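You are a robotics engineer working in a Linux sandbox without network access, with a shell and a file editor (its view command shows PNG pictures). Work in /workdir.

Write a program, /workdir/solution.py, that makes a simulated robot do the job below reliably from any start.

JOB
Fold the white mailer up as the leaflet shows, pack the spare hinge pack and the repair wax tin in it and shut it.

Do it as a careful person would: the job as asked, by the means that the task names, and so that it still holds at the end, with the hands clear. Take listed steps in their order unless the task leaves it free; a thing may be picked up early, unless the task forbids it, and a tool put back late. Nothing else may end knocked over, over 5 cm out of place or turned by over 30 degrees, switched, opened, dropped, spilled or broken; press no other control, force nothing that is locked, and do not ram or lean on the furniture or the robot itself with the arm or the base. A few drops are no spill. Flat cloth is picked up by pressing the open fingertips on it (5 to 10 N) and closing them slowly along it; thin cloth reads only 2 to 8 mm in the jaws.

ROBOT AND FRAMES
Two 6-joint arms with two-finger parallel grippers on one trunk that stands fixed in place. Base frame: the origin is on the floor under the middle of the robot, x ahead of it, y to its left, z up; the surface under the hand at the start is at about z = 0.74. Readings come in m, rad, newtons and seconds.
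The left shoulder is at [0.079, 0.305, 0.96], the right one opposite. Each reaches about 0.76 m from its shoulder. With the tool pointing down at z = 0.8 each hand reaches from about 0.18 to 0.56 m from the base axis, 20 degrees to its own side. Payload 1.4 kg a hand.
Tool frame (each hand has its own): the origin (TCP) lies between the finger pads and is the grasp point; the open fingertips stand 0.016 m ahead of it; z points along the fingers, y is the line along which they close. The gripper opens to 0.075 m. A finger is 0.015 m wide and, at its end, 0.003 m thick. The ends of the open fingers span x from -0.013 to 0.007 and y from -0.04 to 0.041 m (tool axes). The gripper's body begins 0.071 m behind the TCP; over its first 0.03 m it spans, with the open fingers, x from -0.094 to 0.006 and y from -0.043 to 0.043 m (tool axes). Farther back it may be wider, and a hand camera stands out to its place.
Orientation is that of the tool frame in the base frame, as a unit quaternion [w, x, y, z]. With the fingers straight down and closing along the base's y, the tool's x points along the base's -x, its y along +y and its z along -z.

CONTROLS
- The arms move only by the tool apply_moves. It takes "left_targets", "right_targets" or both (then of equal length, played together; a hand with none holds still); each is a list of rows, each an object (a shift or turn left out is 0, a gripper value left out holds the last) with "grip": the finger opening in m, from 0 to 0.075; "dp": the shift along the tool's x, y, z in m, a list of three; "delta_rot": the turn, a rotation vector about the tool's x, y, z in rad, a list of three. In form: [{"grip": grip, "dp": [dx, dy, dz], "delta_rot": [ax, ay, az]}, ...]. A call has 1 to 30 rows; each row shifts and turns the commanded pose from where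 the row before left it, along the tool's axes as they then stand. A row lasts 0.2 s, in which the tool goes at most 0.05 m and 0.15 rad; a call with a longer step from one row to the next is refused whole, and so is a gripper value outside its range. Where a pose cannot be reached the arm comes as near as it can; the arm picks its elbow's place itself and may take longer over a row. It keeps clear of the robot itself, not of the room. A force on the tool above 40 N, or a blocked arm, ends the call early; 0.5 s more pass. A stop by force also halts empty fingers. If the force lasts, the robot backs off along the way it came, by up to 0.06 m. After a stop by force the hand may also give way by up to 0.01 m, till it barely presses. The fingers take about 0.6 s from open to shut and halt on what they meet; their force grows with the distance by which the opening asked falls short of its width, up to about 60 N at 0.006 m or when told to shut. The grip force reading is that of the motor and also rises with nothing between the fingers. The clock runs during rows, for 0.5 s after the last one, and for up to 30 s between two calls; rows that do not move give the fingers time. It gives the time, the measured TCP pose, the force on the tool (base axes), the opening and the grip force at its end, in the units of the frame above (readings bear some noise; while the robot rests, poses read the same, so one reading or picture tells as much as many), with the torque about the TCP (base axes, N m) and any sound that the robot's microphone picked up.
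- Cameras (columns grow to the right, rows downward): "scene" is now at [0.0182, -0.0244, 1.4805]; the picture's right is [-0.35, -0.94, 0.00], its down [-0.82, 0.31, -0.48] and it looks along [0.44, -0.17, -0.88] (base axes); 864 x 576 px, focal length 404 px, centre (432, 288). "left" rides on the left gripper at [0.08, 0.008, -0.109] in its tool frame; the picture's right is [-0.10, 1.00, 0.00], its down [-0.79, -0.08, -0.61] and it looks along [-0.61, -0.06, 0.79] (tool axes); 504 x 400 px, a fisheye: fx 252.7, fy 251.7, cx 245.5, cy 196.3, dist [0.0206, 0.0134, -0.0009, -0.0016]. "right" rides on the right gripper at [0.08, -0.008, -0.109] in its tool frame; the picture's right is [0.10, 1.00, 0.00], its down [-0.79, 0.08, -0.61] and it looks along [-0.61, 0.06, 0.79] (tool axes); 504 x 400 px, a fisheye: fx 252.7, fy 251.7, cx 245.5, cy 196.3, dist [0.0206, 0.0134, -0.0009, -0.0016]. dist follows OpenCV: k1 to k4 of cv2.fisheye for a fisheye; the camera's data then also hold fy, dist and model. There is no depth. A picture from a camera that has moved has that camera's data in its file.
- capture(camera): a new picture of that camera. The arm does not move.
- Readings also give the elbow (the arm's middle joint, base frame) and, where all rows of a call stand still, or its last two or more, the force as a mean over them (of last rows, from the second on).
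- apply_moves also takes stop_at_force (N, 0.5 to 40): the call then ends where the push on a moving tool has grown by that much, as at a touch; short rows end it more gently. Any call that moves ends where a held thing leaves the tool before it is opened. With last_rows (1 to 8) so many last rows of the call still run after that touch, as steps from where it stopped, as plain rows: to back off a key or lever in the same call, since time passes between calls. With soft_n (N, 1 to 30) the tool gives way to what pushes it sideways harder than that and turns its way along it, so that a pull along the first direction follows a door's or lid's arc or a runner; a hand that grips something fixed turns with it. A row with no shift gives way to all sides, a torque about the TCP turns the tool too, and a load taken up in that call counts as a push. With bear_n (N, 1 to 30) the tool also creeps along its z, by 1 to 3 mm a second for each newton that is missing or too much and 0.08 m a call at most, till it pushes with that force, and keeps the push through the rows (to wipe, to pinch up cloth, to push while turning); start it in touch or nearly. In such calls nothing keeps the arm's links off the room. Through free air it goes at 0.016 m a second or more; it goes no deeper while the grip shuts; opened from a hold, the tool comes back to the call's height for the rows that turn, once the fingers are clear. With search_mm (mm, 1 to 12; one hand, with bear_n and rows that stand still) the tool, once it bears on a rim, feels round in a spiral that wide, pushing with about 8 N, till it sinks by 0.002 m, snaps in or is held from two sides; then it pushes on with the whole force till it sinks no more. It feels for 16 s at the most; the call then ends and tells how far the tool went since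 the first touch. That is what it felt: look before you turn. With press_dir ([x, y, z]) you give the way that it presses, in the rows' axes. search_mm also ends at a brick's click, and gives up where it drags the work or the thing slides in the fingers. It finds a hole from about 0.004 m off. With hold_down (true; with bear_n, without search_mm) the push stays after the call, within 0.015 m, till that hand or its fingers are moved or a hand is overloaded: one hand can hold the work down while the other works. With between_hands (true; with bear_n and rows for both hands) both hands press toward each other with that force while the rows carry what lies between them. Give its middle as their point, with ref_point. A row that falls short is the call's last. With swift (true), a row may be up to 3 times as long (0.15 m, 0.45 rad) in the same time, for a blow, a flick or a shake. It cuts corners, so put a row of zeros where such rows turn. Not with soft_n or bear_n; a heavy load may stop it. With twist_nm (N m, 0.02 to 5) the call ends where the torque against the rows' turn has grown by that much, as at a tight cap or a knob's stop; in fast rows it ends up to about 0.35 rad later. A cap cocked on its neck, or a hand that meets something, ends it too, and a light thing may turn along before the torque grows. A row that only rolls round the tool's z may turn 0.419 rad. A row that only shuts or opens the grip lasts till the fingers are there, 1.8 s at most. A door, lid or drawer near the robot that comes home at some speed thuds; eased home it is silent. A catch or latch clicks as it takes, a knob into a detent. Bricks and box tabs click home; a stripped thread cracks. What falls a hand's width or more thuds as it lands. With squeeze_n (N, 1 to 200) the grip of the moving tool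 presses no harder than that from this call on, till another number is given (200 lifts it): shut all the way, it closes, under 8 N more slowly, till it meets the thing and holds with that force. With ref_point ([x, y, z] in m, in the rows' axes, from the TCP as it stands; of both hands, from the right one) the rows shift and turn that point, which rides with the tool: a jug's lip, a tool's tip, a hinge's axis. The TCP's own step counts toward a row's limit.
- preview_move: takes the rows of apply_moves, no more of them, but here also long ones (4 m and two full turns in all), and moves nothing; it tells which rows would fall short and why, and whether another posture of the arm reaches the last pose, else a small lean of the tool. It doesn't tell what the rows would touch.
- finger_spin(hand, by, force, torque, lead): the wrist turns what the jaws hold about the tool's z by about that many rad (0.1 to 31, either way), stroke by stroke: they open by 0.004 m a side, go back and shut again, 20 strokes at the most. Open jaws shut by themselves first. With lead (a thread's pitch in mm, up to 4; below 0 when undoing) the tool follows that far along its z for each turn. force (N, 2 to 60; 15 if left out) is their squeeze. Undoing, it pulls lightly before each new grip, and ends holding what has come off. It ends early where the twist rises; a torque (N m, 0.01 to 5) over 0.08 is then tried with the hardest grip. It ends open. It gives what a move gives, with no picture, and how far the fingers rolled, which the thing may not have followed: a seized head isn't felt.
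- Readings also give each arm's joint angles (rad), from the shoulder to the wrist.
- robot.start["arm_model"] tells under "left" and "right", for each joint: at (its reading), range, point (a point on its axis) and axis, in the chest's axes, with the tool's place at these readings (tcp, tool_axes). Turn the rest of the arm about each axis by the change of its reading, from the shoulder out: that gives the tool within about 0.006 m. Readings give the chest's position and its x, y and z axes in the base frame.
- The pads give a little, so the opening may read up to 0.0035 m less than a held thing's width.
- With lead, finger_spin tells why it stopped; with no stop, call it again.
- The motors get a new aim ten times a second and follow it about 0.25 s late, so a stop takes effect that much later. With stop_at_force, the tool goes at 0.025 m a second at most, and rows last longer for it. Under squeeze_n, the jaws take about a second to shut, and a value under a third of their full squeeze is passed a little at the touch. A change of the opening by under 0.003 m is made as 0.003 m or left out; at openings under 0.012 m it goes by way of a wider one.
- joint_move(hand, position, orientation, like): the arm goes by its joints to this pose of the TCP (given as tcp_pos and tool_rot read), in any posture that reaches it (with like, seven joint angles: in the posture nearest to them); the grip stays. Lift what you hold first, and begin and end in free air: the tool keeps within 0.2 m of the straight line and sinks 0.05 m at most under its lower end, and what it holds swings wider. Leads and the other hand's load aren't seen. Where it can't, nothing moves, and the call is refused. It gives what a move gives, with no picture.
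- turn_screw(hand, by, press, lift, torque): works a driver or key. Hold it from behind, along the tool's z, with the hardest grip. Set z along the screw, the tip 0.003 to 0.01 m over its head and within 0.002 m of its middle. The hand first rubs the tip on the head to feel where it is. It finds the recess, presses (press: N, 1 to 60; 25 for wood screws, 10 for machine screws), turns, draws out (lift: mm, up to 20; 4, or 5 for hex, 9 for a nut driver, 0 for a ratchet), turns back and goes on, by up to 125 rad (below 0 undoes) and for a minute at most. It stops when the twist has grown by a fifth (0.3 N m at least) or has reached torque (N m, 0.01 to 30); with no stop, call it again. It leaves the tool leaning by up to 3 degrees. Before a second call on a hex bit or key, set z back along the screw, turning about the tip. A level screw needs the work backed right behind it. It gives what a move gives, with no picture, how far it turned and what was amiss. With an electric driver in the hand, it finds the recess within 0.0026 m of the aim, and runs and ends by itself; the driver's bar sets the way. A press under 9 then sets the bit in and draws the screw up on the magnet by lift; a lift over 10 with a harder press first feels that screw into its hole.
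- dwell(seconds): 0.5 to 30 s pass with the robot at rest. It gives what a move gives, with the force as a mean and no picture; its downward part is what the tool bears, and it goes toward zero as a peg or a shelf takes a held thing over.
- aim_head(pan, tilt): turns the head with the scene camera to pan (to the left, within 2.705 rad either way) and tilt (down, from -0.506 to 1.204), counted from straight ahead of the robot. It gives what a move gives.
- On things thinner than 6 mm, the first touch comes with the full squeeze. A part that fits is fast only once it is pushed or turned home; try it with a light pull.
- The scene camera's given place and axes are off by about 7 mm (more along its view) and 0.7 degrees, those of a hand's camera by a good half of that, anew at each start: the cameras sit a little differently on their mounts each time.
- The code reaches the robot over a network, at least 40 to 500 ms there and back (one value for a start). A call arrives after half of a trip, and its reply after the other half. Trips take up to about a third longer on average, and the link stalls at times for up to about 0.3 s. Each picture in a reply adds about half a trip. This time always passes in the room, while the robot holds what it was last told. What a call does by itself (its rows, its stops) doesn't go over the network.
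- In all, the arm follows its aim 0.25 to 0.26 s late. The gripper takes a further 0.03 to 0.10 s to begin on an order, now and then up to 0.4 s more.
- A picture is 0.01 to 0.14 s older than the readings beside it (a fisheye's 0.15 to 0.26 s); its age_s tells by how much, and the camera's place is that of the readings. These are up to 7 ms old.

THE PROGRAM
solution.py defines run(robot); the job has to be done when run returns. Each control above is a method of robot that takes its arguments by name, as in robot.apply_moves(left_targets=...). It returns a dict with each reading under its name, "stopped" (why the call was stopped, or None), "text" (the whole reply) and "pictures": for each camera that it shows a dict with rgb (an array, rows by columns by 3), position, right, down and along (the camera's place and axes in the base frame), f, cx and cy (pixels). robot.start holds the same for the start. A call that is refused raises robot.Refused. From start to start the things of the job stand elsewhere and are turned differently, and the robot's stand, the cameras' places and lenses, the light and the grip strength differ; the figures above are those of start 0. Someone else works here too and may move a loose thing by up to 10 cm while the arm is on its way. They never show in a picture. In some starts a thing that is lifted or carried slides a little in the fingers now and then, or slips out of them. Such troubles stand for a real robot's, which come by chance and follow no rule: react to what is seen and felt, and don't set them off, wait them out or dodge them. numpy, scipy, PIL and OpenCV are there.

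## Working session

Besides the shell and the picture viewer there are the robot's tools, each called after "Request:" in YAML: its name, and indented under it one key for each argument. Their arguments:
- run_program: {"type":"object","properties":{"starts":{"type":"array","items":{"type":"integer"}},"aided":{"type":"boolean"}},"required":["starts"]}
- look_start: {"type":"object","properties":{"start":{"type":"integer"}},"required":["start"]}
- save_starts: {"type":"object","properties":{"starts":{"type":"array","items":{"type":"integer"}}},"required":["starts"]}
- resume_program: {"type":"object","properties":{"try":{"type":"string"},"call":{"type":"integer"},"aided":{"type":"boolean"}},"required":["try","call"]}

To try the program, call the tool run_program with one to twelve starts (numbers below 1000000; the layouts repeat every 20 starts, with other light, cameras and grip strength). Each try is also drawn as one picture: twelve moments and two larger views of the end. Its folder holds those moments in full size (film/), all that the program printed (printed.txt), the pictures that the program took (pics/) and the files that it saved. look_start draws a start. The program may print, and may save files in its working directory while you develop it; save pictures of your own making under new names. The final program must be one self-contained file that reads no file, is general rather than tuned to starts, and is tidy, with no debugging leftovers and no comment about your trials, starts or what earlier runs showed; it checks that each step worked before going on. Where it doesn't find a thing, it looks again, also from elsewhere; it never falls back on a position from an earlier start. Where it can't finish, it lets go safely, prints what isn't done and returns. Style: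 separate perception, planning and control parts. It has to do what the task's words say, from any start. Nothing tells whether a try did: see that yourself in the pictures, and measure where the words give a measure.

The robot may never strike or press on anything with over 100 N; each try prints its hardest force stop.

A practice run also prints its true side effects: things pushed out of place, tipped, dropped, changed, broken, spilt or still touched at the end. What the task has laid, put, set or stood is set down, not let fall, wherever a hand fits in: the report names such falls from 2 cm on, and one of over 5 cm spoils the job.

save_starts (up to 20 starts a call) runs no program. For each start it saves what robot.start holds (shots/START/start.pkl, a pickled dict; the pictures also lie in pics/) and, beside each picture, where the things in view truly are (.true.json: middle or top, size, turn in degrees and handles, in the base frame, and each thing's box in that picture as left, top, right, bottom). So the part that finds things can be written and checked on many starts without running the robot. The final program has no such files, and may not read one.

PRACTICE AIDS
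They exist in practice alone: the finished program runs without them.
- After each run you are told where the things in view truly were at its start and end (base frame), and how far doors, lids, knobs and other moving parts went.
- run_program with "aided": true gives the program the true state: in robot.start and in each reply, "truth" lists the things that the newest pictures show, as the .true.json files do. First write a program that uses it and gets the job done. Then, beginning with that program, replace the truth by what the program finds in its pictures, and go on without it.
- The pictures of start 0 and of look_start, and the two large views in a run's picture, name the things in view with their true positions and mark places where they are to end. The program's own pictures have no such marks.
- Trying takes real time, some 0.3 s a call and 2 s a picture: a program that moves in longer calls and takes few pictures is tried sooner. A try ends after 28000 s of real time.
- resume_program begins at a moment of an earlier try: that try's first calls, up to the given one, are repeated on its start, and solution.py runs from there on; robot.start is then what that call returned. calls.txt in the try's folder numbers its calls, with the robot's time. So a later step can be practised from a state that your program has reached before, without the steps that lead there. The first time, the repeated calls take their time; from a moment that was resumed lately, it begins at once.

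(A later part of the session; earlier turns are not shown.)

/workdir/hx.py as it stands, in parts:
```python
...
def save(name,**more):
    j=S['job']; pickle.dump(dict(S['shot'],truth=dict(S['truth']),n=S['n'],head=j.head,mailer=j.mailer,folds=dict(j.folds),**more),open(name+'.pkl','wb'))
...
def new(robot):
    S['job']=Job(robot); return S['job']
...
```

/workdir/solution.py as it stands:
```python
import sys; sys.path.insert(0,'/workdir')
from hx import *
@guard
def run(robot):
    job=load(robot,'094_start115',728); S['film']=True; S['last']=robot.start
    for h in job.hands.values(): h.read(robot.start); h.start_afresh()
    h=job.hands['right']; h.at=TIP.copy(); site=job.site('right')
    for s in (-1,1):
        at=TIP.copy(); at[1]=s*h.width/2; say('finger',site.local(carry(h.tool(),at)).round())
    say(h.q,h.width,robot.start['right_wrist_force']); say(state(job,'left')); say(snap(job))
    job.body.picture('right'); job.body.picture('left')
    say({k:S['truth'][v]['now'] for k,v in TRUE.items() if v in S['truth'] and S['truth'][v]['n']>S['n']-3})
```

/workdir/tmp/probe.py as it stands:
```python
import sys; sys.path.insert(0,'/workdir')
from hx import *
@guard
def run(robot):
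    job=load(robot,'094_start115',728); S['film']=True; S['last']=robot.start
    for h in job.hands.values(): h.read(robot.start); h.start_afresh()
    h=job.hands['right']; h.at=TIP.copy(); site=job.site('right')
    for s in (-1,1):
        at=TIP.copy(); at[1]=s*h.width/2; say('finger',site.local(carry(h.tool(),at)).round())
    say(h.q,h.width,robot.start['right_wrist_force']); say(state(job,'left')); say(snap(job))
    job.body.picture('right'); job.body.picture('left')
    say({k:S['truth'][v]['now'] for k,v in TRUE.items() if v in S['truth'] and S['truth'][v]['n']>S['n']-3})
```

```bash
cd /workdir && cp final_092.py solution.py; cat runs/097_start115/printed.txt | cut -c1-400 | head -6; ls runs/097_start115/pics; python - <<'E'
from PIL import Image
import glob
fs=sorted(glob.glob('/workdir/runs/097_start115/pics/*.png'))[-3:]
ims=[Image.open(f).convert('RGB') for f in fs]
M=Image.new('RGB',(1800,600))
x=0
for f,i in zip(fs,ims):
    if 'scene' in f: i=i.crop((280,150,600,420)).resize((711,600),Image.LANCZOS)
    M.paste(i,(x,0)); x+=i.width
M.save('/workdir/tmp/m.png')
E
```

```text
finger [-7. -7. 95.]
finger [ -8. -59.  69.]
[ 0.949  0.299  2.199 -0.041  1.671 -0.81 ] 0.058 [-4.3, -2.9, 4.5]
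l[104,-9,63] m[0,0,0] P[0,0,0] F[2,-2,18] w9.5 g4
L84 T62 lt94 li85 @406,-3,741,-79
{'front': 90.1, 'back': 88.5, 'lid': 84.0, 'tuck': 62.3, 'right_front_ear': 89.6, 'right_outer': 89.6, 'right_top': 90.4, 'right_inner': 89.0, 'right_wing': 90.3, 'left_outer': 90.4, 'left_top': 94.1, 'left_inner': 85.3, 'left_wing': 91.7}
827_scene.json
827_scene.png
828_right.json
828_right.png
829_left.json
829_left.png
```

View /workdir/tmp/m.png

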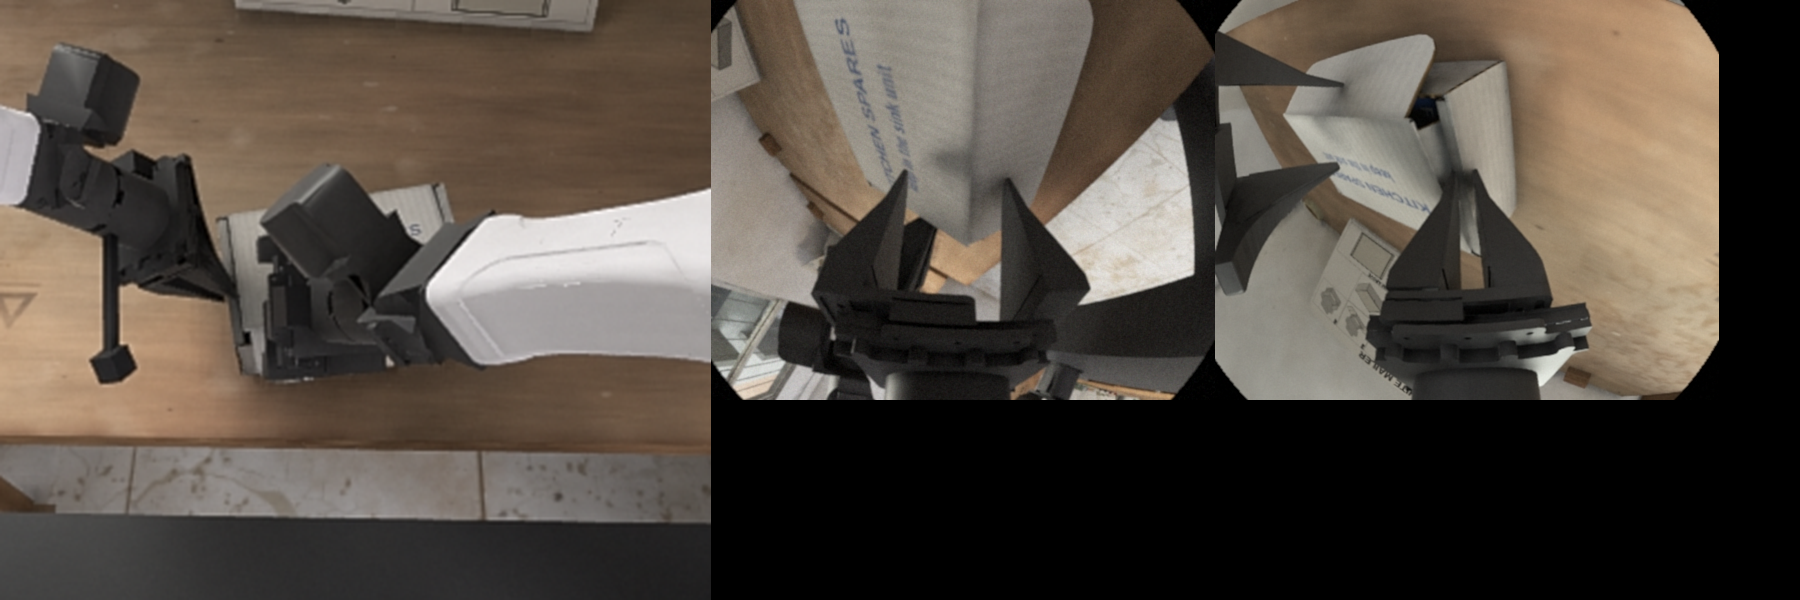

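```bash
cd /workdir && cp tmp/probe.py solution.py
```

```text
(no output)
```

Request:
resume_program:
  try: "092_start115"
  call: 746
  aided: true

```text
start 115: the program ran to its end; ended at 1836 s after 3 calls; force stops 0; side effects: spares box flap is still touched; spares box left roll is still touched; picture: runs/098_start115/film.png
truly, at the start (base frame, m): white mailer middle [0.412, -0.143, 0.741], turned -120.0 degrees; spare hinge pack middle [0.57, 0.234, 0.75], turned -9.0 degrees; white mailer inside top [0.415, -0.145, 0.743], turned -120.0 degrees; repair wax tin middle [0.539, -0.463, 0.749], turned 162.0 degrees; white mailer right inner wall middle [0.306, -0.326, 0.741], turned to 0.0 degrees (shut 90.0, open 0.0); white mailer right wall top middle [0.324, -0.296, 0.741], turned to 0.0 degrees (shut 90.0, open 0.0); white mailer right outer wall middle [0.342, -0.265, 0.741], turned to 0.0 degrees (shut 90.0, open 0.0); white mailer right back ear middle [0.429, -0.308, 0.741], turned to 0.0 degrees (shut 90.0, open 0.0); white mailer right front ear middle [0.26, -0.211, 0.741], turned to -0.0 degrees (shut 90.0, open 0.0); white mailer right lid wing middle [0.523, -0.347, 0.741], turned to 0.0 degrees (shut 90.0, open 0.0)
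truly, at the end (base frame, m): white mailer middle [0.405, -0.004, 0.741], turned -79.0 degrees; spare hinge pack middle [0.401, 0.036, 0.753], turned 11.0 degrees; white mailer inside top [0.409, -0.003, 0.743], turned -79.0 degrees; repair wax tin middle [0.419, -0.042, 0.752], turned -180.0 degrees; white mailer left wall top middle [0.385, 0.099, 0.806], turned to 94.1 degrees (shut 90.0, open 0.0); white mailer left lid wing middle [0.383, 0.09, 0.817], turned to 91.7 degrees (shut 90.0, open 0.0); white mailer tuck flap middle [0.337, -0.017, 0.85], turned to 69.9 degrees (shut 90.0, open 0.0); white mailer left outer wall middle [0.385, 0.103, 0.774], turned to 89.8 degrees (shut 90.0, open 0.0); white mailer left inner wall middle [0.386, 0.096, 0.774], turned to 85.4 degrees (shut 90.0, open 0.0); white mailer lid middle [0.414, -0.002, 0.838], turned to 61.1 degrees (shut 90.0, open 0.0); white mailer front wall middle [0.34, -0.016, 0.774], turned to 90.1 degrees (shut 90.0, open 0.0); white mailer right lid wing middle [0.42, -0.099, 0.817], turned to 90.3 degrees (shut 90.0, open 0.0); white mailer right wall top middle [0.425, -0.107, 0.807], turned to 90.4 degrees (shut 90.0, open 0.0); white mailer right front ear middle [0.389, -0.114, 0.773], turned to 89.6 degrees (shut 90.0, open 0.0); white mailer back wall middle [0.47, 0.009, 0.774], turned to 90.1 degrees (shut 90.0, open 0.0); white mailer right inner wall middle [0.424, -0.103, 0.774], turned to 89.0 degrees (shut 90.0, open 0.0)
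truly, parts that move: white mailer right inner wall turns from 90 (shut) to 0 (open) degrees: 0 at the start, 0 to 89 on the way, 89 at the end; white mailer right wall top turns from 90 (shut) to 0 (open) degrees: 0 at the start, 0 to 90.4 on the way, 90.4 at the end; white mailer right outer wall turns from 90 (shut) to 0 (open) degrees: 0 at the start, 0 to 0 on the way, 0 at the end; white mailer right back ear turns from 90 (shut) to 0 (open) degrees: 0 at the start, 0 to 0 on the way, 0 at the end; white mailer right front ear turns from 90 (shut) to 0 (open) degrees: -0 at the start, -0 to 89.6 on the way, 89.6 at the end; white mailer right lid wing turns from 90 (shut) to 0 (open) degrees: 0 at the start, 0 to 90.3 on the way, 90.3 at the end; white mailer left wall top turns from 90 (shut) to 0 (open) degrees: 94 at the start, 94 to 94.1 on the way, 94.1 at the end; white mailer left lid wing turns from 90 (shut) to 0 (open) degrees: 91.8 at the start, 91.7 to 91.8 on the way, 91.7 at the end
```

```bash
cd /workdir && cp final_092.py solution.py; cat runs/098_start115/printed.txt | cut -c1-400 | head -6; cat > tmp/three.py <<'E'
from PIL import Image
import glob,sys
rows=[]
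M=Image.new('RGB',(1500,400*len(sys.argv[1:])))
for r,d in enumerate(sys.argv[1:]):
    fs=sorted(glob.glob(f'/workdir/runs/{d}/pics/*.png'))[-3:]
    x=0
    for f in fs:
        i=Image.open(f).convert('RGB')
        if 'scene' in f: i=i.crop((280,150,600,420)).resize((474,400),Image.LANCZOS)
        M.paste(i,(x,400*r)); x+=i.width
M.save('/workdir/tmp/m.png')
E
python tmp/three.py 096_start115 098_start115
```

```text
finger [  2.  -2. 129.]
finger [  1. -57. 113.]
[ 0.866  0.296  1.93   0.391  1.535 -0.8  ] 0.057 [-2.0, 3.9, 2.2]
l[104,-9,63] m[0,0,0] P[0,0,0] F[1,-2,17] w9.7 g5
L61 T70 lt94 li85 @405,-4,741,-79
{'front': 90.1, 'back': 90.1, 'lid': 61.1, 'tuck': 69.9, 'right_front_ear': 89.6, 'right_top': 90.4, 'right_inner': 89.0, 'right_wing': 90.3, 'left_outer': 89.8, 'left_top': 94.1, 'left_inner': 85.4, 'left_wing': 91.7}
```

View /workdir/tmp/m.png

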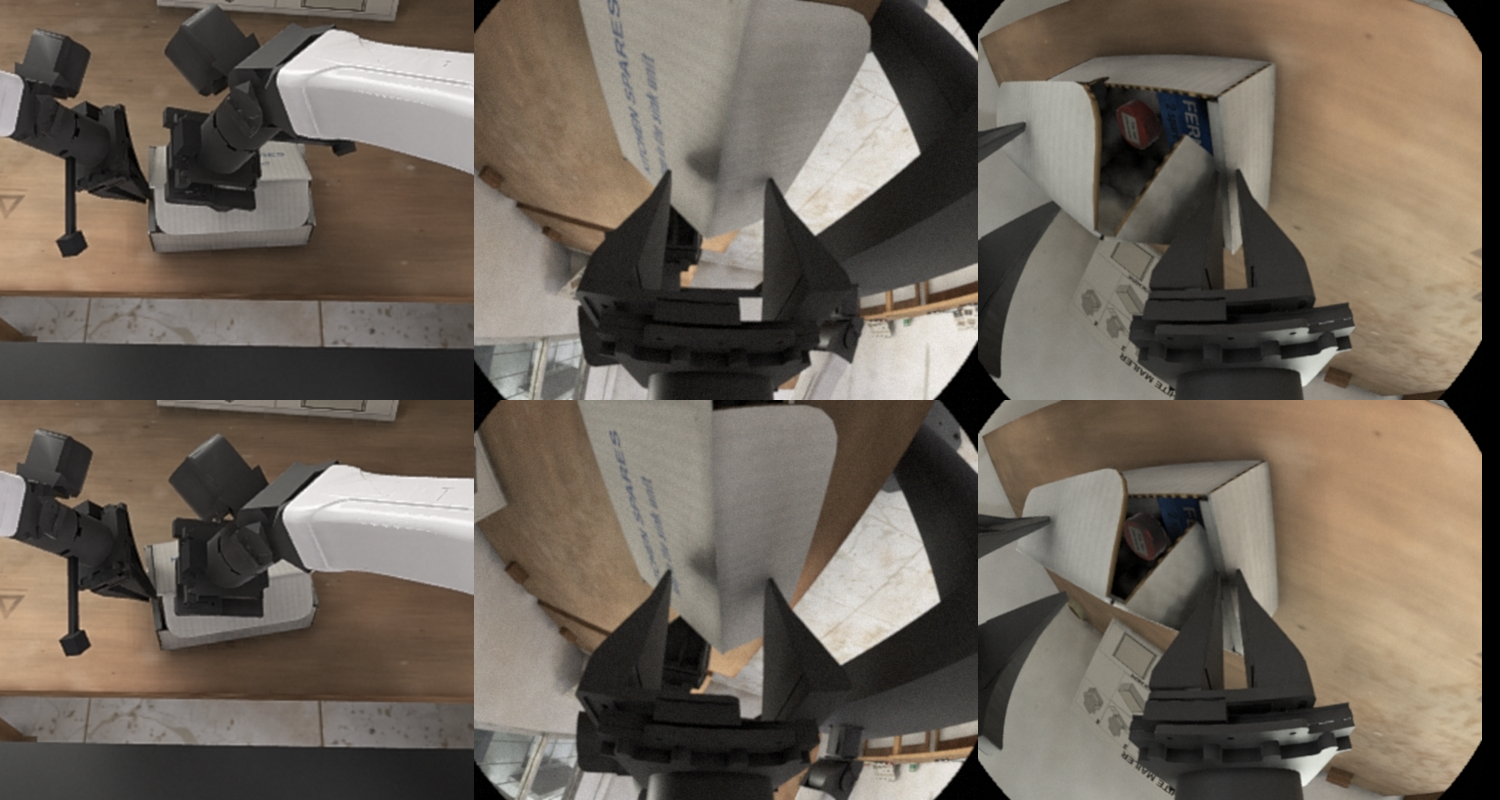

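```bash
cd /workdir && for f in $(grep -l shut_lid runs/08[4-9]*/trace.txt runs/09[0-4]*/trace.txt); do echo "== $f"; awk '/shut_lid/{n++} n==1' $f | grep -v '^  !' | awk 'NR==6||NR==7||(NR>=11&&NR<=15)' | cut -c1-100 | sed 's/  */ /g'; done | head -150
```

```text
== runs/086_start20/trace.txt
 735 m4 l[106,-16,65] m[7,-3,-3] P[0,0,-16] F[3,1,20] w9.5 g4 
 737 m0 r[-11,55,240] m[-1,1,1] P[0,0,0] F[1,-3,-1] w72.1 g0 
 744 r[-10,-67,148] m[0,-3,-2] P[0,1,-2] F[3,-6,1] w53.7 g2 
 745 r[-9,-72,131] m[1,-3,1] P[-1,2,-3] F[-3,3,3] w56.8 g1 
 747 r[-10,-69,113] m[0,-2,-1] P[-1,4,-3] F[3,-8,2] w57.1 g1 
 748 r[-8,-59,106] m[2,3,1] P[-1,4,-3] F[-3,-1,2] w54.4 g2 
 749 r[-8,-55,96] m[2,1,0] P[-2,5,-4] F[-3,-1,1] w48.6 g1 
== runs/086_start22/trace.txt
 798 m4 l[105,-16,67] m[6,-4,-1] P[0,0,-16] F[4,1,20] w9.2 g4 
 800 m0 r[-10,59,243] m[0,2,3] P[0,0,0] F[0,1,1] w71.6 g0 
 808 r[-10,-67,147] m[0,-3,-3] P[0,2,-1] F[-3,1,2] w53.5 g1 
 810 r[-10,-71,129] m[0,-2,-1] P[-1,3,-3] F[0,-4,5] w57.8 g1 
 811 r[-9,-69,114] m[1,-1,-1] P[-1,4,-3] F[-2,-1,3] w57.8 g2 
 812 r[-9,-60,104] m[1,2,0] P[-1,4,-3] F[-3,-1,1] w55.1 g1 
 813 r[-9,-55,97] m[1,0,1] P[-2,5,-3] F[-3,0,1] w50.8 g1 
== runs/086_start27/trace.txt
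 723 m4 l[106,-16,64] m[7,-4,-4] P[0,0,-16] F[2,0,19] w9.8 g3 
 725 m0 r[-10,57,239] m[0,-2,-1] P[0,0,0] F[2,-5,-3] w72.0 g0 
 736 r[-11,-60,151] m[-1,4,1] P[-1,2,-3] F[2,-1,0] w52.8 g1 
 737 r[-10,-72,131] m[0,-3,1] P[-1,3,-3] F[-3,2,4] w55.9 g1 
 738 r[-9,-71,113] m[1,-3,-1] P[-1,4,-4] F[-2,0,2] w59.3 g2 
 739 r[-9,-61,103] m[1,1,-1] P[-1,4,-3] F[-2,0,2] w53.8 g2 
 740 r[-9,-54,97] m[1,1,0] P[-2,5,-3] F[-2,-1,2] w50.9 g2 
== runs/086_start30/trace.txt
 702 m4 l[101,-10,71] m[2,2,3] P[0,0,-16] F[4,-3,21] w7.9 g0 
 704 m0 r[-9,53,237] m[1,0,-3] P[0,0,0] F[3,-5,-2] w71.6 g0 
 709 r[-9,-67,149] m[1,-4,0] P[-1,1,-3] F[-3,2,3] w54.0 g1 
 710 r[-9,-72,130] m[1,-3,0] P[-1,2,-3] F[-2,2,3] w57.2 g1 
 712 r[-10,-68,111] m[0,0,-3] P[-1,3,-2] F[5,-8,2] w57.2 g2 
 714 r[-9,-60,104] m[1,2,0] P[-2,4,-3] F[2,-2,4] w54.4 g1 
 715 r[-9,-56,97] m[1,0,1] P[-3,5,-4] F[-1,0,1] w49.0 g1 
== runs/086_start44/trace.txt
 843 m4 l[105,-16,66] m[6,-4,-2] P[0,0,-16] F[3,-1,20] w9.1 g5 
 845 m0 r[-9,51,236] m[1,-1,-4] P[0,0,0] F[1,-2,0] w72.5 g0 
 852 r[-10,-64,152] m[0,-1,3] P[-1,2,-3] F[-5,2,4] w53.9 g1 
 853 r[-9,-72,131] m[1,-3,1] P[-1,3,-3] F[-2,0,3] w57.1 g1 
 855 r[-10,-70,113] m[0,-3,-1] P[-1,5,-3] F[-4,-1,2] w57.3 g2 
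 858 r[-9,-60,104] m[1,2,-1] P[-1,2,-2] F[-2,0,1] w54.2 g1 
 861 r[-10,-55,97] m[0,0,0] P[-1,4,-3] F[0,-4,-1] w48.6 g1 
== runs/087_start31/trace.txt
 646 m4 l[105,-12,68] m[6,-1,0] P[0,0,-16] F[5,-5,21] w9.7 g3 
 648 m0 r[-9,53,238] m[1,-1,-1] P[0,0,0] F[4,-6,-2] w72.2 g0 
 652 r[-10,-67,151] m[0,-3,1] P[-1,0,-2] F[-3,4,2] w53.6 g1 
 654 r[-10,-72,129] m[0,-3,-1] P[0,2,-2] F[4,-7,2] w57.0 g1 
 655 r[-8,-70,115] m[2,-3,1] P[-1,4,-3] F[-3,1,3] w57.0 g2 
 657 r[-9,-62,104] m[1,0,0] P[-1,4,-2] F[1,-4,-1] w54.2 g1 
 658 r[-8,-52,97] m[2,3,1] P[-2,4,-3] F[-2,-3,1] w48.6 g2 
== runs/087_start36/trace.txt
 832 m4 l[105,-15,65] m[6,-3,-3] P[0,0,-16] F[3,0,21] w9.9 g4 
 834 m0 r[-10,55,235] m[-1,-3,-4] P[0,0,0] F[0,1,1] w71.7 g0 
 840 r[-9,-67,147] m[1,-3,-3] P[-1,2,-2] F[4,-5,1] w53.3 g1 
 841 r[-9,-71,132] m[0,-2,2] P[-1,3,-3] F[-2,1,3] w56.6 g1 
 842 r[-8,-71,113] m[2,-3,-1] P[-2,4,-4] F[-1,0,3] w56.6 g2 
 843 r[-9,-63,104] m[1,-1,0] P[-2,5,-4] F[-2,-1,2] w53.9 g2 
 844 r[-8,-54,95] m[2,1,-1] P[-2,5,-3] F[-2,-1,2] w51.2 g2 
== runs/087_start37/trace.txt
 693 m4 l[104,-14,67] m[5,-2,-1] P[0,0,-16] F[7,-4,20] w9.6 g3 
 695 m0 r[-8,55,238] m[2,-1,-2] P[0,0,0] F[4,-5,-2] w72.2 g0 
 703 r[-11,-66,150] m[-1,-2,1] P[0,2,-3] F[3,-5,1] w53.6 g1 
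 704 r[-8,-70,131] m[2,-1,1] P[-1,3,-4] F[-3,1,3] w56.7 g1 
 705 r[-9,-70,114] m[1,-3,0] P[-1,4,-4] F[-2,-1,3] w56.8 g2 
 706 r[-9,-61,101] m[1,1,-3] P[-1,4,-3] F[-3,-1,2] w54.0 g2 
 707 r[-9,-53,98] m[1,2,2] P[-2,5,-4] F[-3,-2,1] w48.6 g2 
== runs/087_start38/trace.txt
 761 m4 l[104,-18,65] m[5,-6,-3] P[0,0,-16] F[4,0,22] w9.6 g4 
 763 m0 r[-8,58,240] m[2,-1,0] P[0,0,0] F[1,-4,0] w72.2 g0 
 770 r[-11,-66,152] m[-1,-3,2] P[0,1,-3] F[-2,-2,0] w53.6 g1 
 771 r[-10,-72,130] m[0,-3,0] P[0,3,-4] F[-2,2,3] w56.8 g2 
 772 r[-10,-71,115] m[0,-3,0] P[-1,4,-4] F[-3,1,3] w56.8 g1 
 773 r[-9,-62,102] m[1,0,-2] P[-1,4,-4] F[-4,-1,2] w54.2 g2 
 774 r[-9,-55,96] m[1,0,-1] P[-1,5,-3] F[-4,-1,1] w51.3 g1 
== runs/087_start39/trace.txt
 732 m4 l[105,-15,66] m[6,-3,-2] P[0,0,-16] F[5,-3,21] w9.6 g4 
 734 m0 r[-11,55,232] m[-1,-1,-8] P[0,0,0] F[0,1,1] w71.4 g0 
 740 r[-10,-67,150] m[0,-3,0] P[-1,1,-2] F[0,-2,3] w54.1 g1 
 742 r[-10,-73,129] m[0,-4,-1] P[-1,3,-2] F[-5,1,3] w57.3 g1 
 743 r[-8,-70,114] m[2,-3,0] P[-1,4,-3] F[-2,0,3] w57.3 g1 
 744 r[-9,-60,103] m[1,2,-1] P[-1,4,-3] F[-1,-1,1] w54.7 g2 
 745 r[-8,-53,97] m[1,2,1] P[-2,5,-3] F[-2,-2,1] w49.3 g0 
== runs/087_start46/trace.txt
 742 m4 l[104,-14,72] m[5,-2,4] P[0,0,-16] F[5,-4,22] w7.6 g0 
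 744 m0 r[-9,50,235] m[1,-3,-5] P[0,0,0] F[2,-3,0] w72.2 g0 
 752 r[-10,-66,150] m[0,-3,0] P[-1,2,-3] F[4,-6,1] w53.6 g1 
 753 r[-8,-71,131] m[2,-3,1] P[-1,3,-4] F[-2,1,3] w56.6 g1 
 754 r[-8,-69,115] m[2,-2,1] P[-2,5,-5] F[-2,0,3] w56.6 g2 
 757 r[-10,-59,104] m[0,3,-1] P[-2,2,-2] F[5,-4,1] w54.0 g1 
 759 r[-9,-56,93] m[1,-1,-3] P[-2,3,-2] F[6,-5,2] w50.9 g1 
== runs/089_start38/trace.txt
 799 m4 l[104,-16,64] m[5,-4,-4] P[0,0,-16] F[6,-3,24] w9.6 g4 lt94 li86 @390,10,741,-87
 802 m0 r[-9,-33,212] m[1,-2,1] P[0,0,0] F[-3,6,1] w72.8 g0 lt94 li86 @390,10,741,-87
 812 r[-10,-71,113] m[0,-3,-1] P[-1,4,-2] F[-3,-1,3] w57.7 g2 L59 T76 lt94 li86 @390,10,741,-
 814 r[-9,-63,105] m[1,0,0] P[-1,5,-3] F[-2,-1,3] w55.1 g2 L61 T92 lt94 li86 @390,10,741,-87
 818 r[-11,-53,98] m[-1,2,2] P[-2,4,-4] F[1,-2,4] w49.3 g1 L62 T111 lt94 li86 @390,10,741,-87
 820 r[-11,-56,88] m[-1,0,0] P[-2,4,-4] F[2,-4,4] w52.5 g1 L66 T109 lt94 li86 @390,10,741,-87
 822 r[-11,-58,78] m[-1,-1,-1] P[-1,4,-3] F[0,-3,4] w52.5 g1 L70 T109 lt94 li86 @390,10,741,-
== runs/090_start38/trace.txt
 805 m4 l[104,-15,68] m[5,-3,0] P[0,0,-16] F[5,-1,25] w8.1 g0 lt94 li85 @390,10,741,-87
 808 m0 r[-8,-57,182] m[2,-1,-2] P[0,0,0] F[1,0,1] w73.1 g0 lt94 li85 @390,10,741,-87
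 816 r[-8,-64,103] m[2,-2,-1] P[-2,3,-3] F[-2,1,1] w53.4 g1 L58 T96 lt94 li85 @390,10,741,-87
 819 r[-9,-56,94] m[1,-1,-2] P[-2,3,-2] F[6,-7,2] w47.8 g1 L62 T109 lt94 li85 @390,10,741,-87
 821 r[-10,-56,89] m[0,1,1] P[-2,4,-2] F[1,-4,4] w51.0 g1 L63 T112 lt94 li85 @390,10,741,-87
 823 r[-11,-55,81] m[-1,3,2] P[-2,3,-2] F[2,-3,4] w54.2 g1 L66 T112 lt94 li86 @391,10,741,-87
 827 r[-13,-55,74] m[-3,4,3] P[0,1,-1] F[2,-4,4] w58.3 g2 L67 T112 lt94 li86 @391,10,741,-87
== runs/093_start115/trace.txt
 755 m4 l[104,-14,66] m[5,-2,-2] P[0,0,-16] F[6,-4,22] w9.5 g3 lt94 li86 @386,-9,741,-88
 758 m0 r[-10,55,240] m[0,-1,0] P[0,0,0] F[-3,7,3] w72.4 g0 lt94 li86 @386,-9,741,-88
 770 r[-9,-64,148] m[0,0,-1] P[0,2,-2] F[4,-7,0] w53.2 g1 L44 T66 lt94 li86 @387,-9,741,-88
 772 r[-9,-71,132] m[1,-2,2] P[-1,3,-4] F[-4,2,2] w56.4 g2 L51 T68 lt94 @387,-9,741,-88
 775 r[-9,-70,111] m[1,-2,-3] P[-1,5,-4] F[1,-5,5] w56.8 g3 L56 T81 lt94 @387,-9,741,-88
 777 r[-9,-59,104] m[1,3,-1] P[-1,5,-3] F[-2,-1,2] w54.1 g2 L57 T99 lt94 li86 @387,-9,741,-88
 779 r[-8,-53,98] m[2,2,2] P[-2,5,-4] F[-3,-1,1] w51.2 g1 L59 T109 lt94 li86 @387,-9,741,-88
== runs/093_start117/trace.txt
 745 m4 l[106,-14,67] m[7,-2,-1] P[0,0,-16] F[6,-5,22] w9.2 g3 lt94 li85 @397,-5,741,-90
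 748 m0 r[-9,52,234] m[1,-1,-6] P[0,0,0] F[-1,2,3] w71.9 g0 lt94 li85 @397,-5,741,-90
 758 r[-9,-65,150] m[1,-1,0] P[-2,1,-2] F[5,-5,1] w52.8 g1 L45 T62 lt94 li85 @397,-5,741,-90
 761 r[-10,-69,128] m[0,0,-2] P[-3,4,-3] F[5,-7,2] w56.1 g2 L52 T74 lt94 @397,-5,741,-90
 763 r[-9,-67,114] m[1,1,0] P[-3,4,-3] F[0,1,2] w56.1 g2 L55 T87 lt94 li85 @397,-5,741,-90
 765 r[-9,-60,105] m[1,3,1] P[-4,4,-3] F[0,0,2] w56.1 g1 L57 T100 lt94 li85 @397,-5,741,-90
 767 r[-11,-54,97] m[-1,1,1] P[-4,5,-3] F[-1,-1,2] w49.5 g2 L59 T114 lt94 li85 @397,-5,741,-9
== runs/093_start50/trace.txt
 711 m4 l[106,-14,67] m[7,-2,-1] P[0,0,-16] F[6,-4,21] w9.0 g4 lt94 li86 @388,-11,741,-90
 714 m0 r[-7,54,237] m[3,-3,-3] P[0,0,0] F[-1,1,1] w71.7 g0 lt94 li86 @388,-11,741,-90
 725 r[-11,-64,152] m[-1,-1,2] P[0,1,-3] F[1,-2,0] w54.1 g0 L45 T59 lt94 li86 @388,-11,741,-9
 727 r[-10,-72,130] m[0,-3,0] P[-1,2,-3] F[-3,2,2] w57.3 g1 L52 T65 lt94 @388,-11,741,-90
 730 r[-11,-71,113] m[-1,-3,-1] P[0,4,-3] F[2,-7,3] w57.6 g2 L57 T79 lt94 @388,-11,741,-90
 732 r[-9,-59,106] m[1,3,2] P[-1,4,-4] F[-3,-1,1] w54.7 g2 L57 T98 lt94 @388,-11,741,-90
 734 r[-9,-53,96] m[1,2,0] P[-1,4,-3] F[-2,0,2] w49.3 g2 L60 T110 lt94 li86 @388,-11,741,-90
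== runs/093_start55/trace.txt
 777 m4 l[104,-15,70] m[5,-3,2] P[0,0,-16] F[6,-1,25] w8.3 g0 lt94 li86 lw89 @387,-8,741,-90
 780 m0 r[-9,54,241] m[1,-2,1] P[0,0,0] F[-2,6,3] w72.0 g0 lt94 li86 lw89 @387,-8,741,-90
 791 r[-10,-65,149] m[0,-1,-1] P[-2,3,-3] F[3,-6,2] w52.7 g1 L46 T58 lt94 li86 @387,-8,741,-9
 793 r[-11,-68,131] m[-1,1,2] P[-2,4,-3] F[-1,1,4] w55.9 g2 L51 T68 lt94 lw89 @387,-8,741,-90
 795 r[-10,-70,113] m[0,-2,-1] P[-2,5,-4] F[-2,0,2] w55.9 g1 L58 T75 lt94 lw89 @387,-8,741,-9
 797 r[-10,-63,103] m[0,-1,-1] P[-2,5,-3] F[-2,-1,2] w55.9 g2 L61 T89 lt94 lw89 @387,-8,741,-
 799 r[-10,-53,97] m[0,3,1] P[-3,5,-3] F[-1,-1,2] w49.7 g2 L62 T108 lt94 li86 lw89 @387,-8,74
== runs/094_start115/trace.txt
 739 m4 l[105,-13,66] m[6,-1,-2] P[0,0,-16] F[7,-4,21] w9.4 g4 lt94 li86 @391,-3,741,-86
 742 m0 r[-27,84,252] m[-17,29,12] P[0,0,0] F[3,-6,-2] w72.2 g0 lt94 li86 @391,-3,741,-86
 755 r[-9,-66,149] m[1,-2,-1] P[-1,3,0] F[2,-5,1] w53.7 g1 L45 T62 lt94 li86 @391,-3,741,-86
 758 r[-10,-68,130] m[0,1,0] P[-3,3,-4] F[0,2,3] w57.0 g1 L50 T75 lt94 li86 @391,-4,741,-86
 760 r[-9,-71,114] m[1,-3,0] P[-3,5,-4] F[-1,-1,4] w57.1 g3 L56 T78 lt94 li86 @391,-4,741,-86
 762 r[-9,-63,100] m[1,-1,-4] P[-3,5,-3] F[-2,0,3] w54.4 g2 L60 T94 lt94 li86 @391,-4,741,-86
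 764 r[-9,-53,97] m[1,2,1] P[-3,5,-3] F[-1,-1,1] w49.0 g2 L60 T110 lt94 li86 @391,-4,741,-86
```

```bash
cd /workdir && cat src/b_arm.py src/f_planning.py; cat tmp/t7.py; sed -n 1,80p mock.py
```

```text
# ----------------------------------------------------------------- arm model

TIP = np.array([-0.003, 0, 0.016])
CAMERA = np.array([0.08, 0, -0.109])
JOINT_LOW = np.array([-2.58, -1.536, 0.37, -1.536, 0.035, -2.059])
JOINT_HIGH = np.array([3.0, 2.059, 3.054, 1.536, 3.107, 2.059])
BACKLASH = np.array([2.9, 1.5, 0, 1.6, 2.3, 2.6]) * 1e-3
SAG = np.array([0, 3.1, -2.0, 12.8, 21, -5]) * 1e-3
FLIP = np.diag([-1.0, 1.0, -1.0])


class Arm:
    """Kinematics of one arm, with the errors between its readings and its true pose.

    errors holds six joint offsets, the shoulder's displacement and the hand camera's.
    """
    USUAL = np.r_[np.zeros(10), -0.012, np.zeros(7)]
    SPREAD = np.r_[0.008, 0.005, 0.008, 0.055, 0.03, 0.04,
                   0.018, 0.012, 0.005, 0.003, 0.005, 0.012,
                   0.003, 0.003, 0.007, 0.005, 0.005, 0.005]

    def __init__(self, name):
        self.sign = SIDES[name]
        self.shoulder = np.array([0.06, -0.3 * self.sign, 0.96])
        self.errors = self.USUAL.copy()

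    def links(self, q):
        """Tool pose, and a point on each joint's axis with that axis."""
        s, quarter = self.sign, np.pi / 2
        upper = pose(turn([0, 0, s * q[0]]), self.shoulder) @ pose(turn([0, q[1], 0]), [0.02, 0, 0])
        fore = upper @ pose(turn([0, q[2] - quarter, 0]), [0, 0, 0.264])
        wrist = fore @ pose(turn([0, q[3] - quarter, 0]), [0.245, 0, 0.06])
        hand = wrist @ pose(turn([-s * (q[4] - quarter), 0, 0]), [0, 0, -0.074])
        tool = hand @ pose(turn([0, 0, -s * q[5]])) @ pose(FLIP, [-0.044, 0, -0.166])
        points = np.array([self.shoulder] + [m[:3, 3] for m in (upper, fore, wrist, hand, hand)])
        pitch = upper[:3, 1]
        return tool, points, np.array([[0, 0, s], pitch, pitch, pitch, -s * wrist[:3, 0], -s * hand[:3, 2]])

    def tool(self, q):
        return self.links(q)[0]

    def joints(self, tool):
        """Joint angles for a tool pose; beyond the arm's length the elbow is straight."""
        s, rotation = self.sign, tool[:3, :3] @ FLIP
        hand = tool[:3, 3] + rotation @ [0.044, 0, 0.166] - self.shoulder
        heading = np.arctan2(hand[1], hand[0])
        m = turn([0, 0, -heading]) @ rotation
        pitch = np.arctan2(m[0, 2], m[2, 2])
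        out, up = np.hypot(*hand[:2]) - 0.02 + 0.074 * np.sin(pitch), hand[2] + 0.074 * np.cos(pitch)
        upper, fore = 0.264, np.hypot(0.245, 0.06)
        cosine = (out ** 2 + up ** 2 - upper ** 2 - fore ** 2) / (2 * upper * fore)
        bend = np.arccos(np.clip(cosine, -1, 1))
        lift = np.arctan2(out, up) - np.arctan2(fore * np.sin(bend), upper + fore * np.cos(bend))
        elbow = bend + np.arctan2(0.06, 0.245)
        return np.array([s * heading, lift, elbow, pitch - lift - elbow + np.pi,
                         np.pi / 2 + s * np.arcsin(np.clip(m[1, 2], -1, 1)), -s * np.arctan2(m[1, 0], m[1, 1])])

    def levers(self, q, at):
        """How the tool's point 'at' moves with each joint (6 x 3)."""
        tool, points, directions = self.links(q)
        return np.cross(directions, carry(tool, at) - points)

    def weight_torques(self, q):
        return -10 * self.levers(q, [-0.03, 0, -0.13])[:, 2]

    def shoulder_error(self, errors):
        return pose(place=self.shoulder) @ nudge(errors[6:12]) @ pose(place=-self.shoulder)

    def true_tool(self, q, ways=0, errors=None):
        """Where the tool truly is at readings q, which the joints came to in the given ways."""
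        errors = self.errors if errors is None else errors
        return self.shoulder_error(errors) @ self.tool(q + errors[:6] - BACKLASH * ways + SAG * self.weight_torques(q))

    def readings_for(self, tool, margin=0.02):
        """The joint readings at which the tool is truly at this pose, or None if there are none."""
        q = self.joints(inverse(self.shoulder_error(self.errors)) @ tool)
        q = q - self.errors[:6] - SAG * self.weight_torques(q)
        return q if np.all((q > JOINT_LOW + margin) & (q < JOINT_HIGH - margin)) else None


# ------------------------------------------------------------------ planning

WALL_PLACES = {"front": on_bench(0.376, 0.04, np.radians(-88)), "back": on_bench(0.355, 0, np.radians(-98))}
BOX_PLACE = on_bench(0.39, 0, -np.pi / 2)
TURNING_SPOT = np.array([0.39, 0, BENCH])
GYRATION = 0.157
PARKED = (-0.9, 0, 1.9, 1.2, 1.57, 0)
READY = (0.4, 0, 1.9, 1.2, 1.57, 0)
LOOKOUTS = ((0.0, 0.9, 1.4, 1.3, 1.0, 1.1), (0.0, 0.3, 2.5, 0.1, 0.7, 1.7), (1.0, 0.9, 1.2, 1.3, 1.4, 0.5),
            (0.4, 0.5, 2.1, 1.1, 0.9, -1.7), (0.1, 0.8, 1.2, 1.0, 0.9, -1.3), (0.9, 0.3, 2.4, -0.1, 2.2, -1.0),
            (0.4, 0.1, 2.5, -0.2, 2.1, -0.2), (1.0, 0.7, 1.8, -0.1, 2.3, 1.4))
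CARD_IN_JAWS = (0.0012, 0.005)
ramp = np.interp


class Site:
    """One side of the mailer, for making aims in its frame (mm). The left side is mirrored into a right one."""

    def __init__(self, mailer, side="right", folds=None):
        self.mailer, self.side, self.mirror = mailer, side, np.array([SIDES[side], 1, 1])
        self.folds = {name.removeprefix(side + "_"): angle for name, angle in (folds or {}).items()}

    def panel(self, name, **folds):
        """A panel's pose, with some folds other than they are now."""
        def full(part):
            return part if part in PANELS else "right_" + part

        now = {part: angle for part, angle in self.folds.items() if not part.startswith((OTHER[self.side], "base"))}
        return panel_poses({full(part): angle for part, angle in {**now, **folds}.items()})[full(name)]

    def way(self, vector):
        return self.mailer[:3, :3] @ (self.mirror * vector)

    def shift(self, *millimetres):
        return self.way(millimetres) / 1000

    def point(self, millimetres):
        return self.mailer[:3, 3] + self.shift(*millimetres)

    def local(self, point):
        return carry(inverse(self.mailer), point) * self.mirror * 1000

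    def aim(self, point, along, camera, push=(0, 0, 0), grip=0.0, finger=None, effort=0):
        """The fingertips point 'along' with the camera toward 'camera'.

        With 'finger', the point is the inner edge of the open fingertip that lies that way.
        """
        rotation, at = axes(self.way(along), self.way(camera)), TIP.copy()
        if finger is not None:
            at[1] = np.sign(rotation[:, 1] @ self.way(finger)) * grip / 2
        return Aim(self.point(point), rotation, at, self.way(push), grip, effort=effort)

    def aim_on(self, panel, point, along, camera, **more):
        """An aim that is fixed to a panel."""
        return self.aim(carry(panel, point), panel[:3, :3] @ along, panel[:3, :3] @ camera, **more)


def lean(x=0, y=0):
    """Downward, and by these degrees toward +x and +y."""
    return unit([np.tan(np.radians(x)), np.tan(np.radians(y)), -1])


def degrees_between(first, last, step):
    return np.linspace(first, last, 1 + max(1, int(np.ceil(abs(last - first) / step))))


def arrive(aim, offset):
    """From free air, by way of a point at this offset, to just short of an aim."""
    loose = replace(aim, push=np.zeros(3), effort=0)
    return [Move([loose.moved(offset, free=True)], pace=0.04, wait=0),
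            Move([loose.moved(unit(offset) * 0.008)], pace=0.012, settle=True)]


def behind(aim, distance):
    return -aim.rotation[:, 2] * distance


def press(aim, force, offset):
    """Bear down at an aim: lightly first, for a finger that finds nothing there would fly on."""
    steps = ((3, 0.004, 0.011), (min(force, 8), 0.01, 0.014), (force, 0.01, 0.02))
    return arrive(aim, offset) + [
        Move([aim.moved(0, push=-push * UP)], pace, slack=slack) for push, pace, slack in steps]


def posture(arm, q, grip=0.0):
    tool = arm.true_tool(np.array(q))
    return Aim(carry(tool, TIP), tool[:3, :3], grip=grip, free=True)


def from_above(arm, point):
    """An aim for the shut fingers at a point, leaning outward as the reach demands, or None beyond the reach."""
    out = (point - arm.shoulder) * [1, 1, 0]
    least, out = np.clip(200 * (np.linalg.norm(out) - 0.45), 0, 52), unit(out)
    for camera in (-out, np.cross(out, UP) * arm.sign):
        for tilt in (least, least + 4, least + 8):
            aim = Aim(point, axes(out * sin(tilt) - UP * cos(tilt), camera), grip=0.0)
            reached = all(arm.readings_for(aim.moved(UP * z).tool, 0.08) is not None for z in (0, 0.045))
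            if reached and carry(aim.tool, CAMERA)[2] > BENCH + 0.05:
                return aim
    return None


def edge_stroke(arm, blank, edge, outward, angle):
    """Aims for a fingertip on the bench that draws an edge of the flat blank round, and the turn that they give.

    The stroke never leads away from the robot: pushed that way, the soft arm digs its fingers in.
    """
    middle, way = carry(blank, BLANK_MIDDLE), np.sign(angle)
    lever = np.cross(outward, edge - middle)[2]
    if way * lever < 0.1:
        return [], 0
    pivot = middle + np.cross(outward, UP) * GYRATION ** 2 / lever
    aims, reached = [], 0
    for swept in np.r_[-way * 0.045, np.linspace(0, angle, 2 + int(abs(angle) / 0.06))]:
        spin = turn(UP * swept)
        point, normal = pivot + spin @ (edge - pivot), spin @ outward
        heading, drift = unit(way * np.cross(UP, point - pivot)), pivot + spin @ (middle - pivot) - TURNING_SPOT
        aim, out = from_above(arm, point), (point - arm.shoulder) * [1, 1, 0]
        if (aim is None or point[0] < 0.27 or np.linalg.norm(out) > 0.61 or heading @ unit(out) > 0.1
                or np.linalg.norm(drift) > 0.09):
            break
        half_finger = np.abs(normal @ aim.rotation) @ [0.01, 0.003, 0]
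        aims.append(aim.moved(normal * half_finger, push=2 * heading - 2 * UP))
        reached = abs(swept) if len(aims) > 1 else 0
    return aims, reached


def plan_swing(arms, blank, angle):
    """The hand and the stroke that turn the flat blank by as much of the angle as can be done at once."""
    name = "left" if angle > 0 else "right"
    edges = [((220, 63), (0, 1)), ((225, -62), (0, -1)), ((93, 288), (1, 0)), ((153.5, 222), (1, 0)),
             ((168, -100), (1, 0)), ((130, -129), (0.08, -1)), ((155, 121), (0.49, 0.87)), ((135, 159), (0.79, -0.61))]
    sites = [Site(blank, side) for side in SIDES]
    aims, reached = max((edge_stroke(arms[name], blank, site.point((*edge, 0)), site.way((*outward, 0)), angle)
                         for edge, outward in edges for site in sites), key=lambda stroke: stroke[1])
    if not reached:
        raise Trouble("no edge of the flat mailer can be drawn round")
    return name, aims

"""offline dry run of the stages: prints clearances of every move"""
import sys, traceback, lib, body
from lib import *
ABB={n:(''.join(w[0] for w in n.split('_')) if '_' in n else n[0].upper()) for n in PANELS}; ABB['base']='O'
def poly_dist(P,corners):
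    c=np.array(corners,float); d=np.roll(c,-1,0)-c
    t=np.clip(((P[:,None,:2]-c)*d).sum(-1)/(d*d).sum(-1),0,1)
    e=np.where(within(c,P),0,np.linalg.norm(P[:,None,:2]-c-t[...,None]*d,axis=-1).min(1))
    return np.hypot(e,np.maximum(np.abs(P[:,2]-1.5)-1.5,0))
def pgaps(mailer,Sp,ang,lim=12):
    P=carry(inverse(mailer),Sp[:,:3])*1000; o={}
    for n,M in panel_poses(ang).items():
        d=poly_dist(carry(inverse(M),P),PANELS[n].corners)-Sp[:,3]*1000
        if d.min()<lim: o[ABB[n]]=(int(round(d.min())),int(d.argmin()))
    return o
REC={h:[] for h in SIDES}; IGN=set(); LIM=[10]; J=[None]; ROWS=[0]
_lead=Hand.lead
def lead(self,q):
    REC[self.name].append((self.arm.true_tool(q),self.grip,q)); return _lead(self,q)
TAG=['']
def send(self,steps,**k):
    job=J[0]; n=max(map(len,REC.values())); worst={}; ROWS[0]+=n
    def note(k,v,what=''):
        if k not in worst or v<worst[k][0]: worst[k]=(v,what)
    for i in range(n):
        Sp={h:body.spheres(h,*(REC[h][min(i,len(REC[h])-1)][:2] if REC[h] else (hand.tool(),hand.grip))) for h,hand in self.hands.items()}
        note('hands',body.gap(*Sp.values())*1000-5)
        for h in steps:
            q=REC[h][min(i,len(REC[h])-1)][2]; m=np.minimum(q-JOINT_LOW,JOINT_HIGH-q); note(h[0]+'q',m.min()*100+5,f'q{m.argmin()+1}')
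            note(h[0]+'plate',body.plate_gap(Sp[h])*1000-15); note(h[0]+'floor',body.floor_gap(Sp[h][Sp[h][:,3]>.0075])*1000+5)
            for p,(d,j) in pgaps(job.mailer,Sp[h],job.folds,LIM[0]).items():
                if p not in IGN and (d<-3 or body.NAMES[j] not in('f4','f14','f26')) and not(p=='O' and d>-5): note(h[0]+':'+p,d,body.NAMES[j]+f'@{i}/{n}')
    off={'hands':5,'rplate':15,'lplate':15,'rfloor':-5,'lfloor':-5,'rq':-5,'lq':-5}
    f=traceback.extract_stack(); where=[x.name for x in f if x.name in('go','back_off','play','pack')]
    out=' '.join(f'{k}={v+off.get(k,0):.0f}{w and "("+w+")"}' for k,(v,w) in worst.items() if v<LIM[0])
    if out: print('   ',where[-1] if where[-1]!='play' else TAG[0],'|',out)
    for h in steps: REC[h].clear(); self.hands[h].q=self.hands[h].goal.copy(); self.hands[h].width=self.hands[h].grip
_play=Body.play
def play(self,name,moves):
    for i,m in enumerate(moves):
        TAG[0]=f'm{i}'; _play(self,name,[replace(m,jaws=(-1,1))])
def mock(place=BOX_PLACE,**folds):
    Hand.lead=lead; Body.send=send; Body.settle=Body.anchor=lambda *a,**k:None; Body.play=play; Hand.take_up_load=lambda *a:None
    class R:
        start={f'{h}_{k}':v for h,s in SIDES.items() for k,v in (('tool_rot',[0,0,1,0]),('tcp_pos',[.3,-.3*s,.95]),('width',0),('joint angles',[]))}
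    job=Job(R); J[0]=job; job.mailer=place; job.folds.update(folds)
    for hand in job.hands.values(): hand.q=np.array(PARKED); hand.start_afresh()
    return job
def sides(*names): return {f'{s}_{p}':90 for s in names for p in('outer','top','inner','front_ear','back_ear')}
def trial(title,steps,ignore,place=BOX_PLACE,after={},**folds):
    if len(sys.argv)>1 and not any(title.startswith(a) for a in sys.argv[1:]): return
    job=mock(place,**folds); IGN.clear(); IGN.update(ignore.split()); print(title); ROWS[0]=0
    ret=job.retire
    def retire(*a): job.folds.update(after); IGN.clear(); ret(*a)
    job.retire=retire
    job.work(*steps)cat: tmp/t7.py: No such file or directory
```

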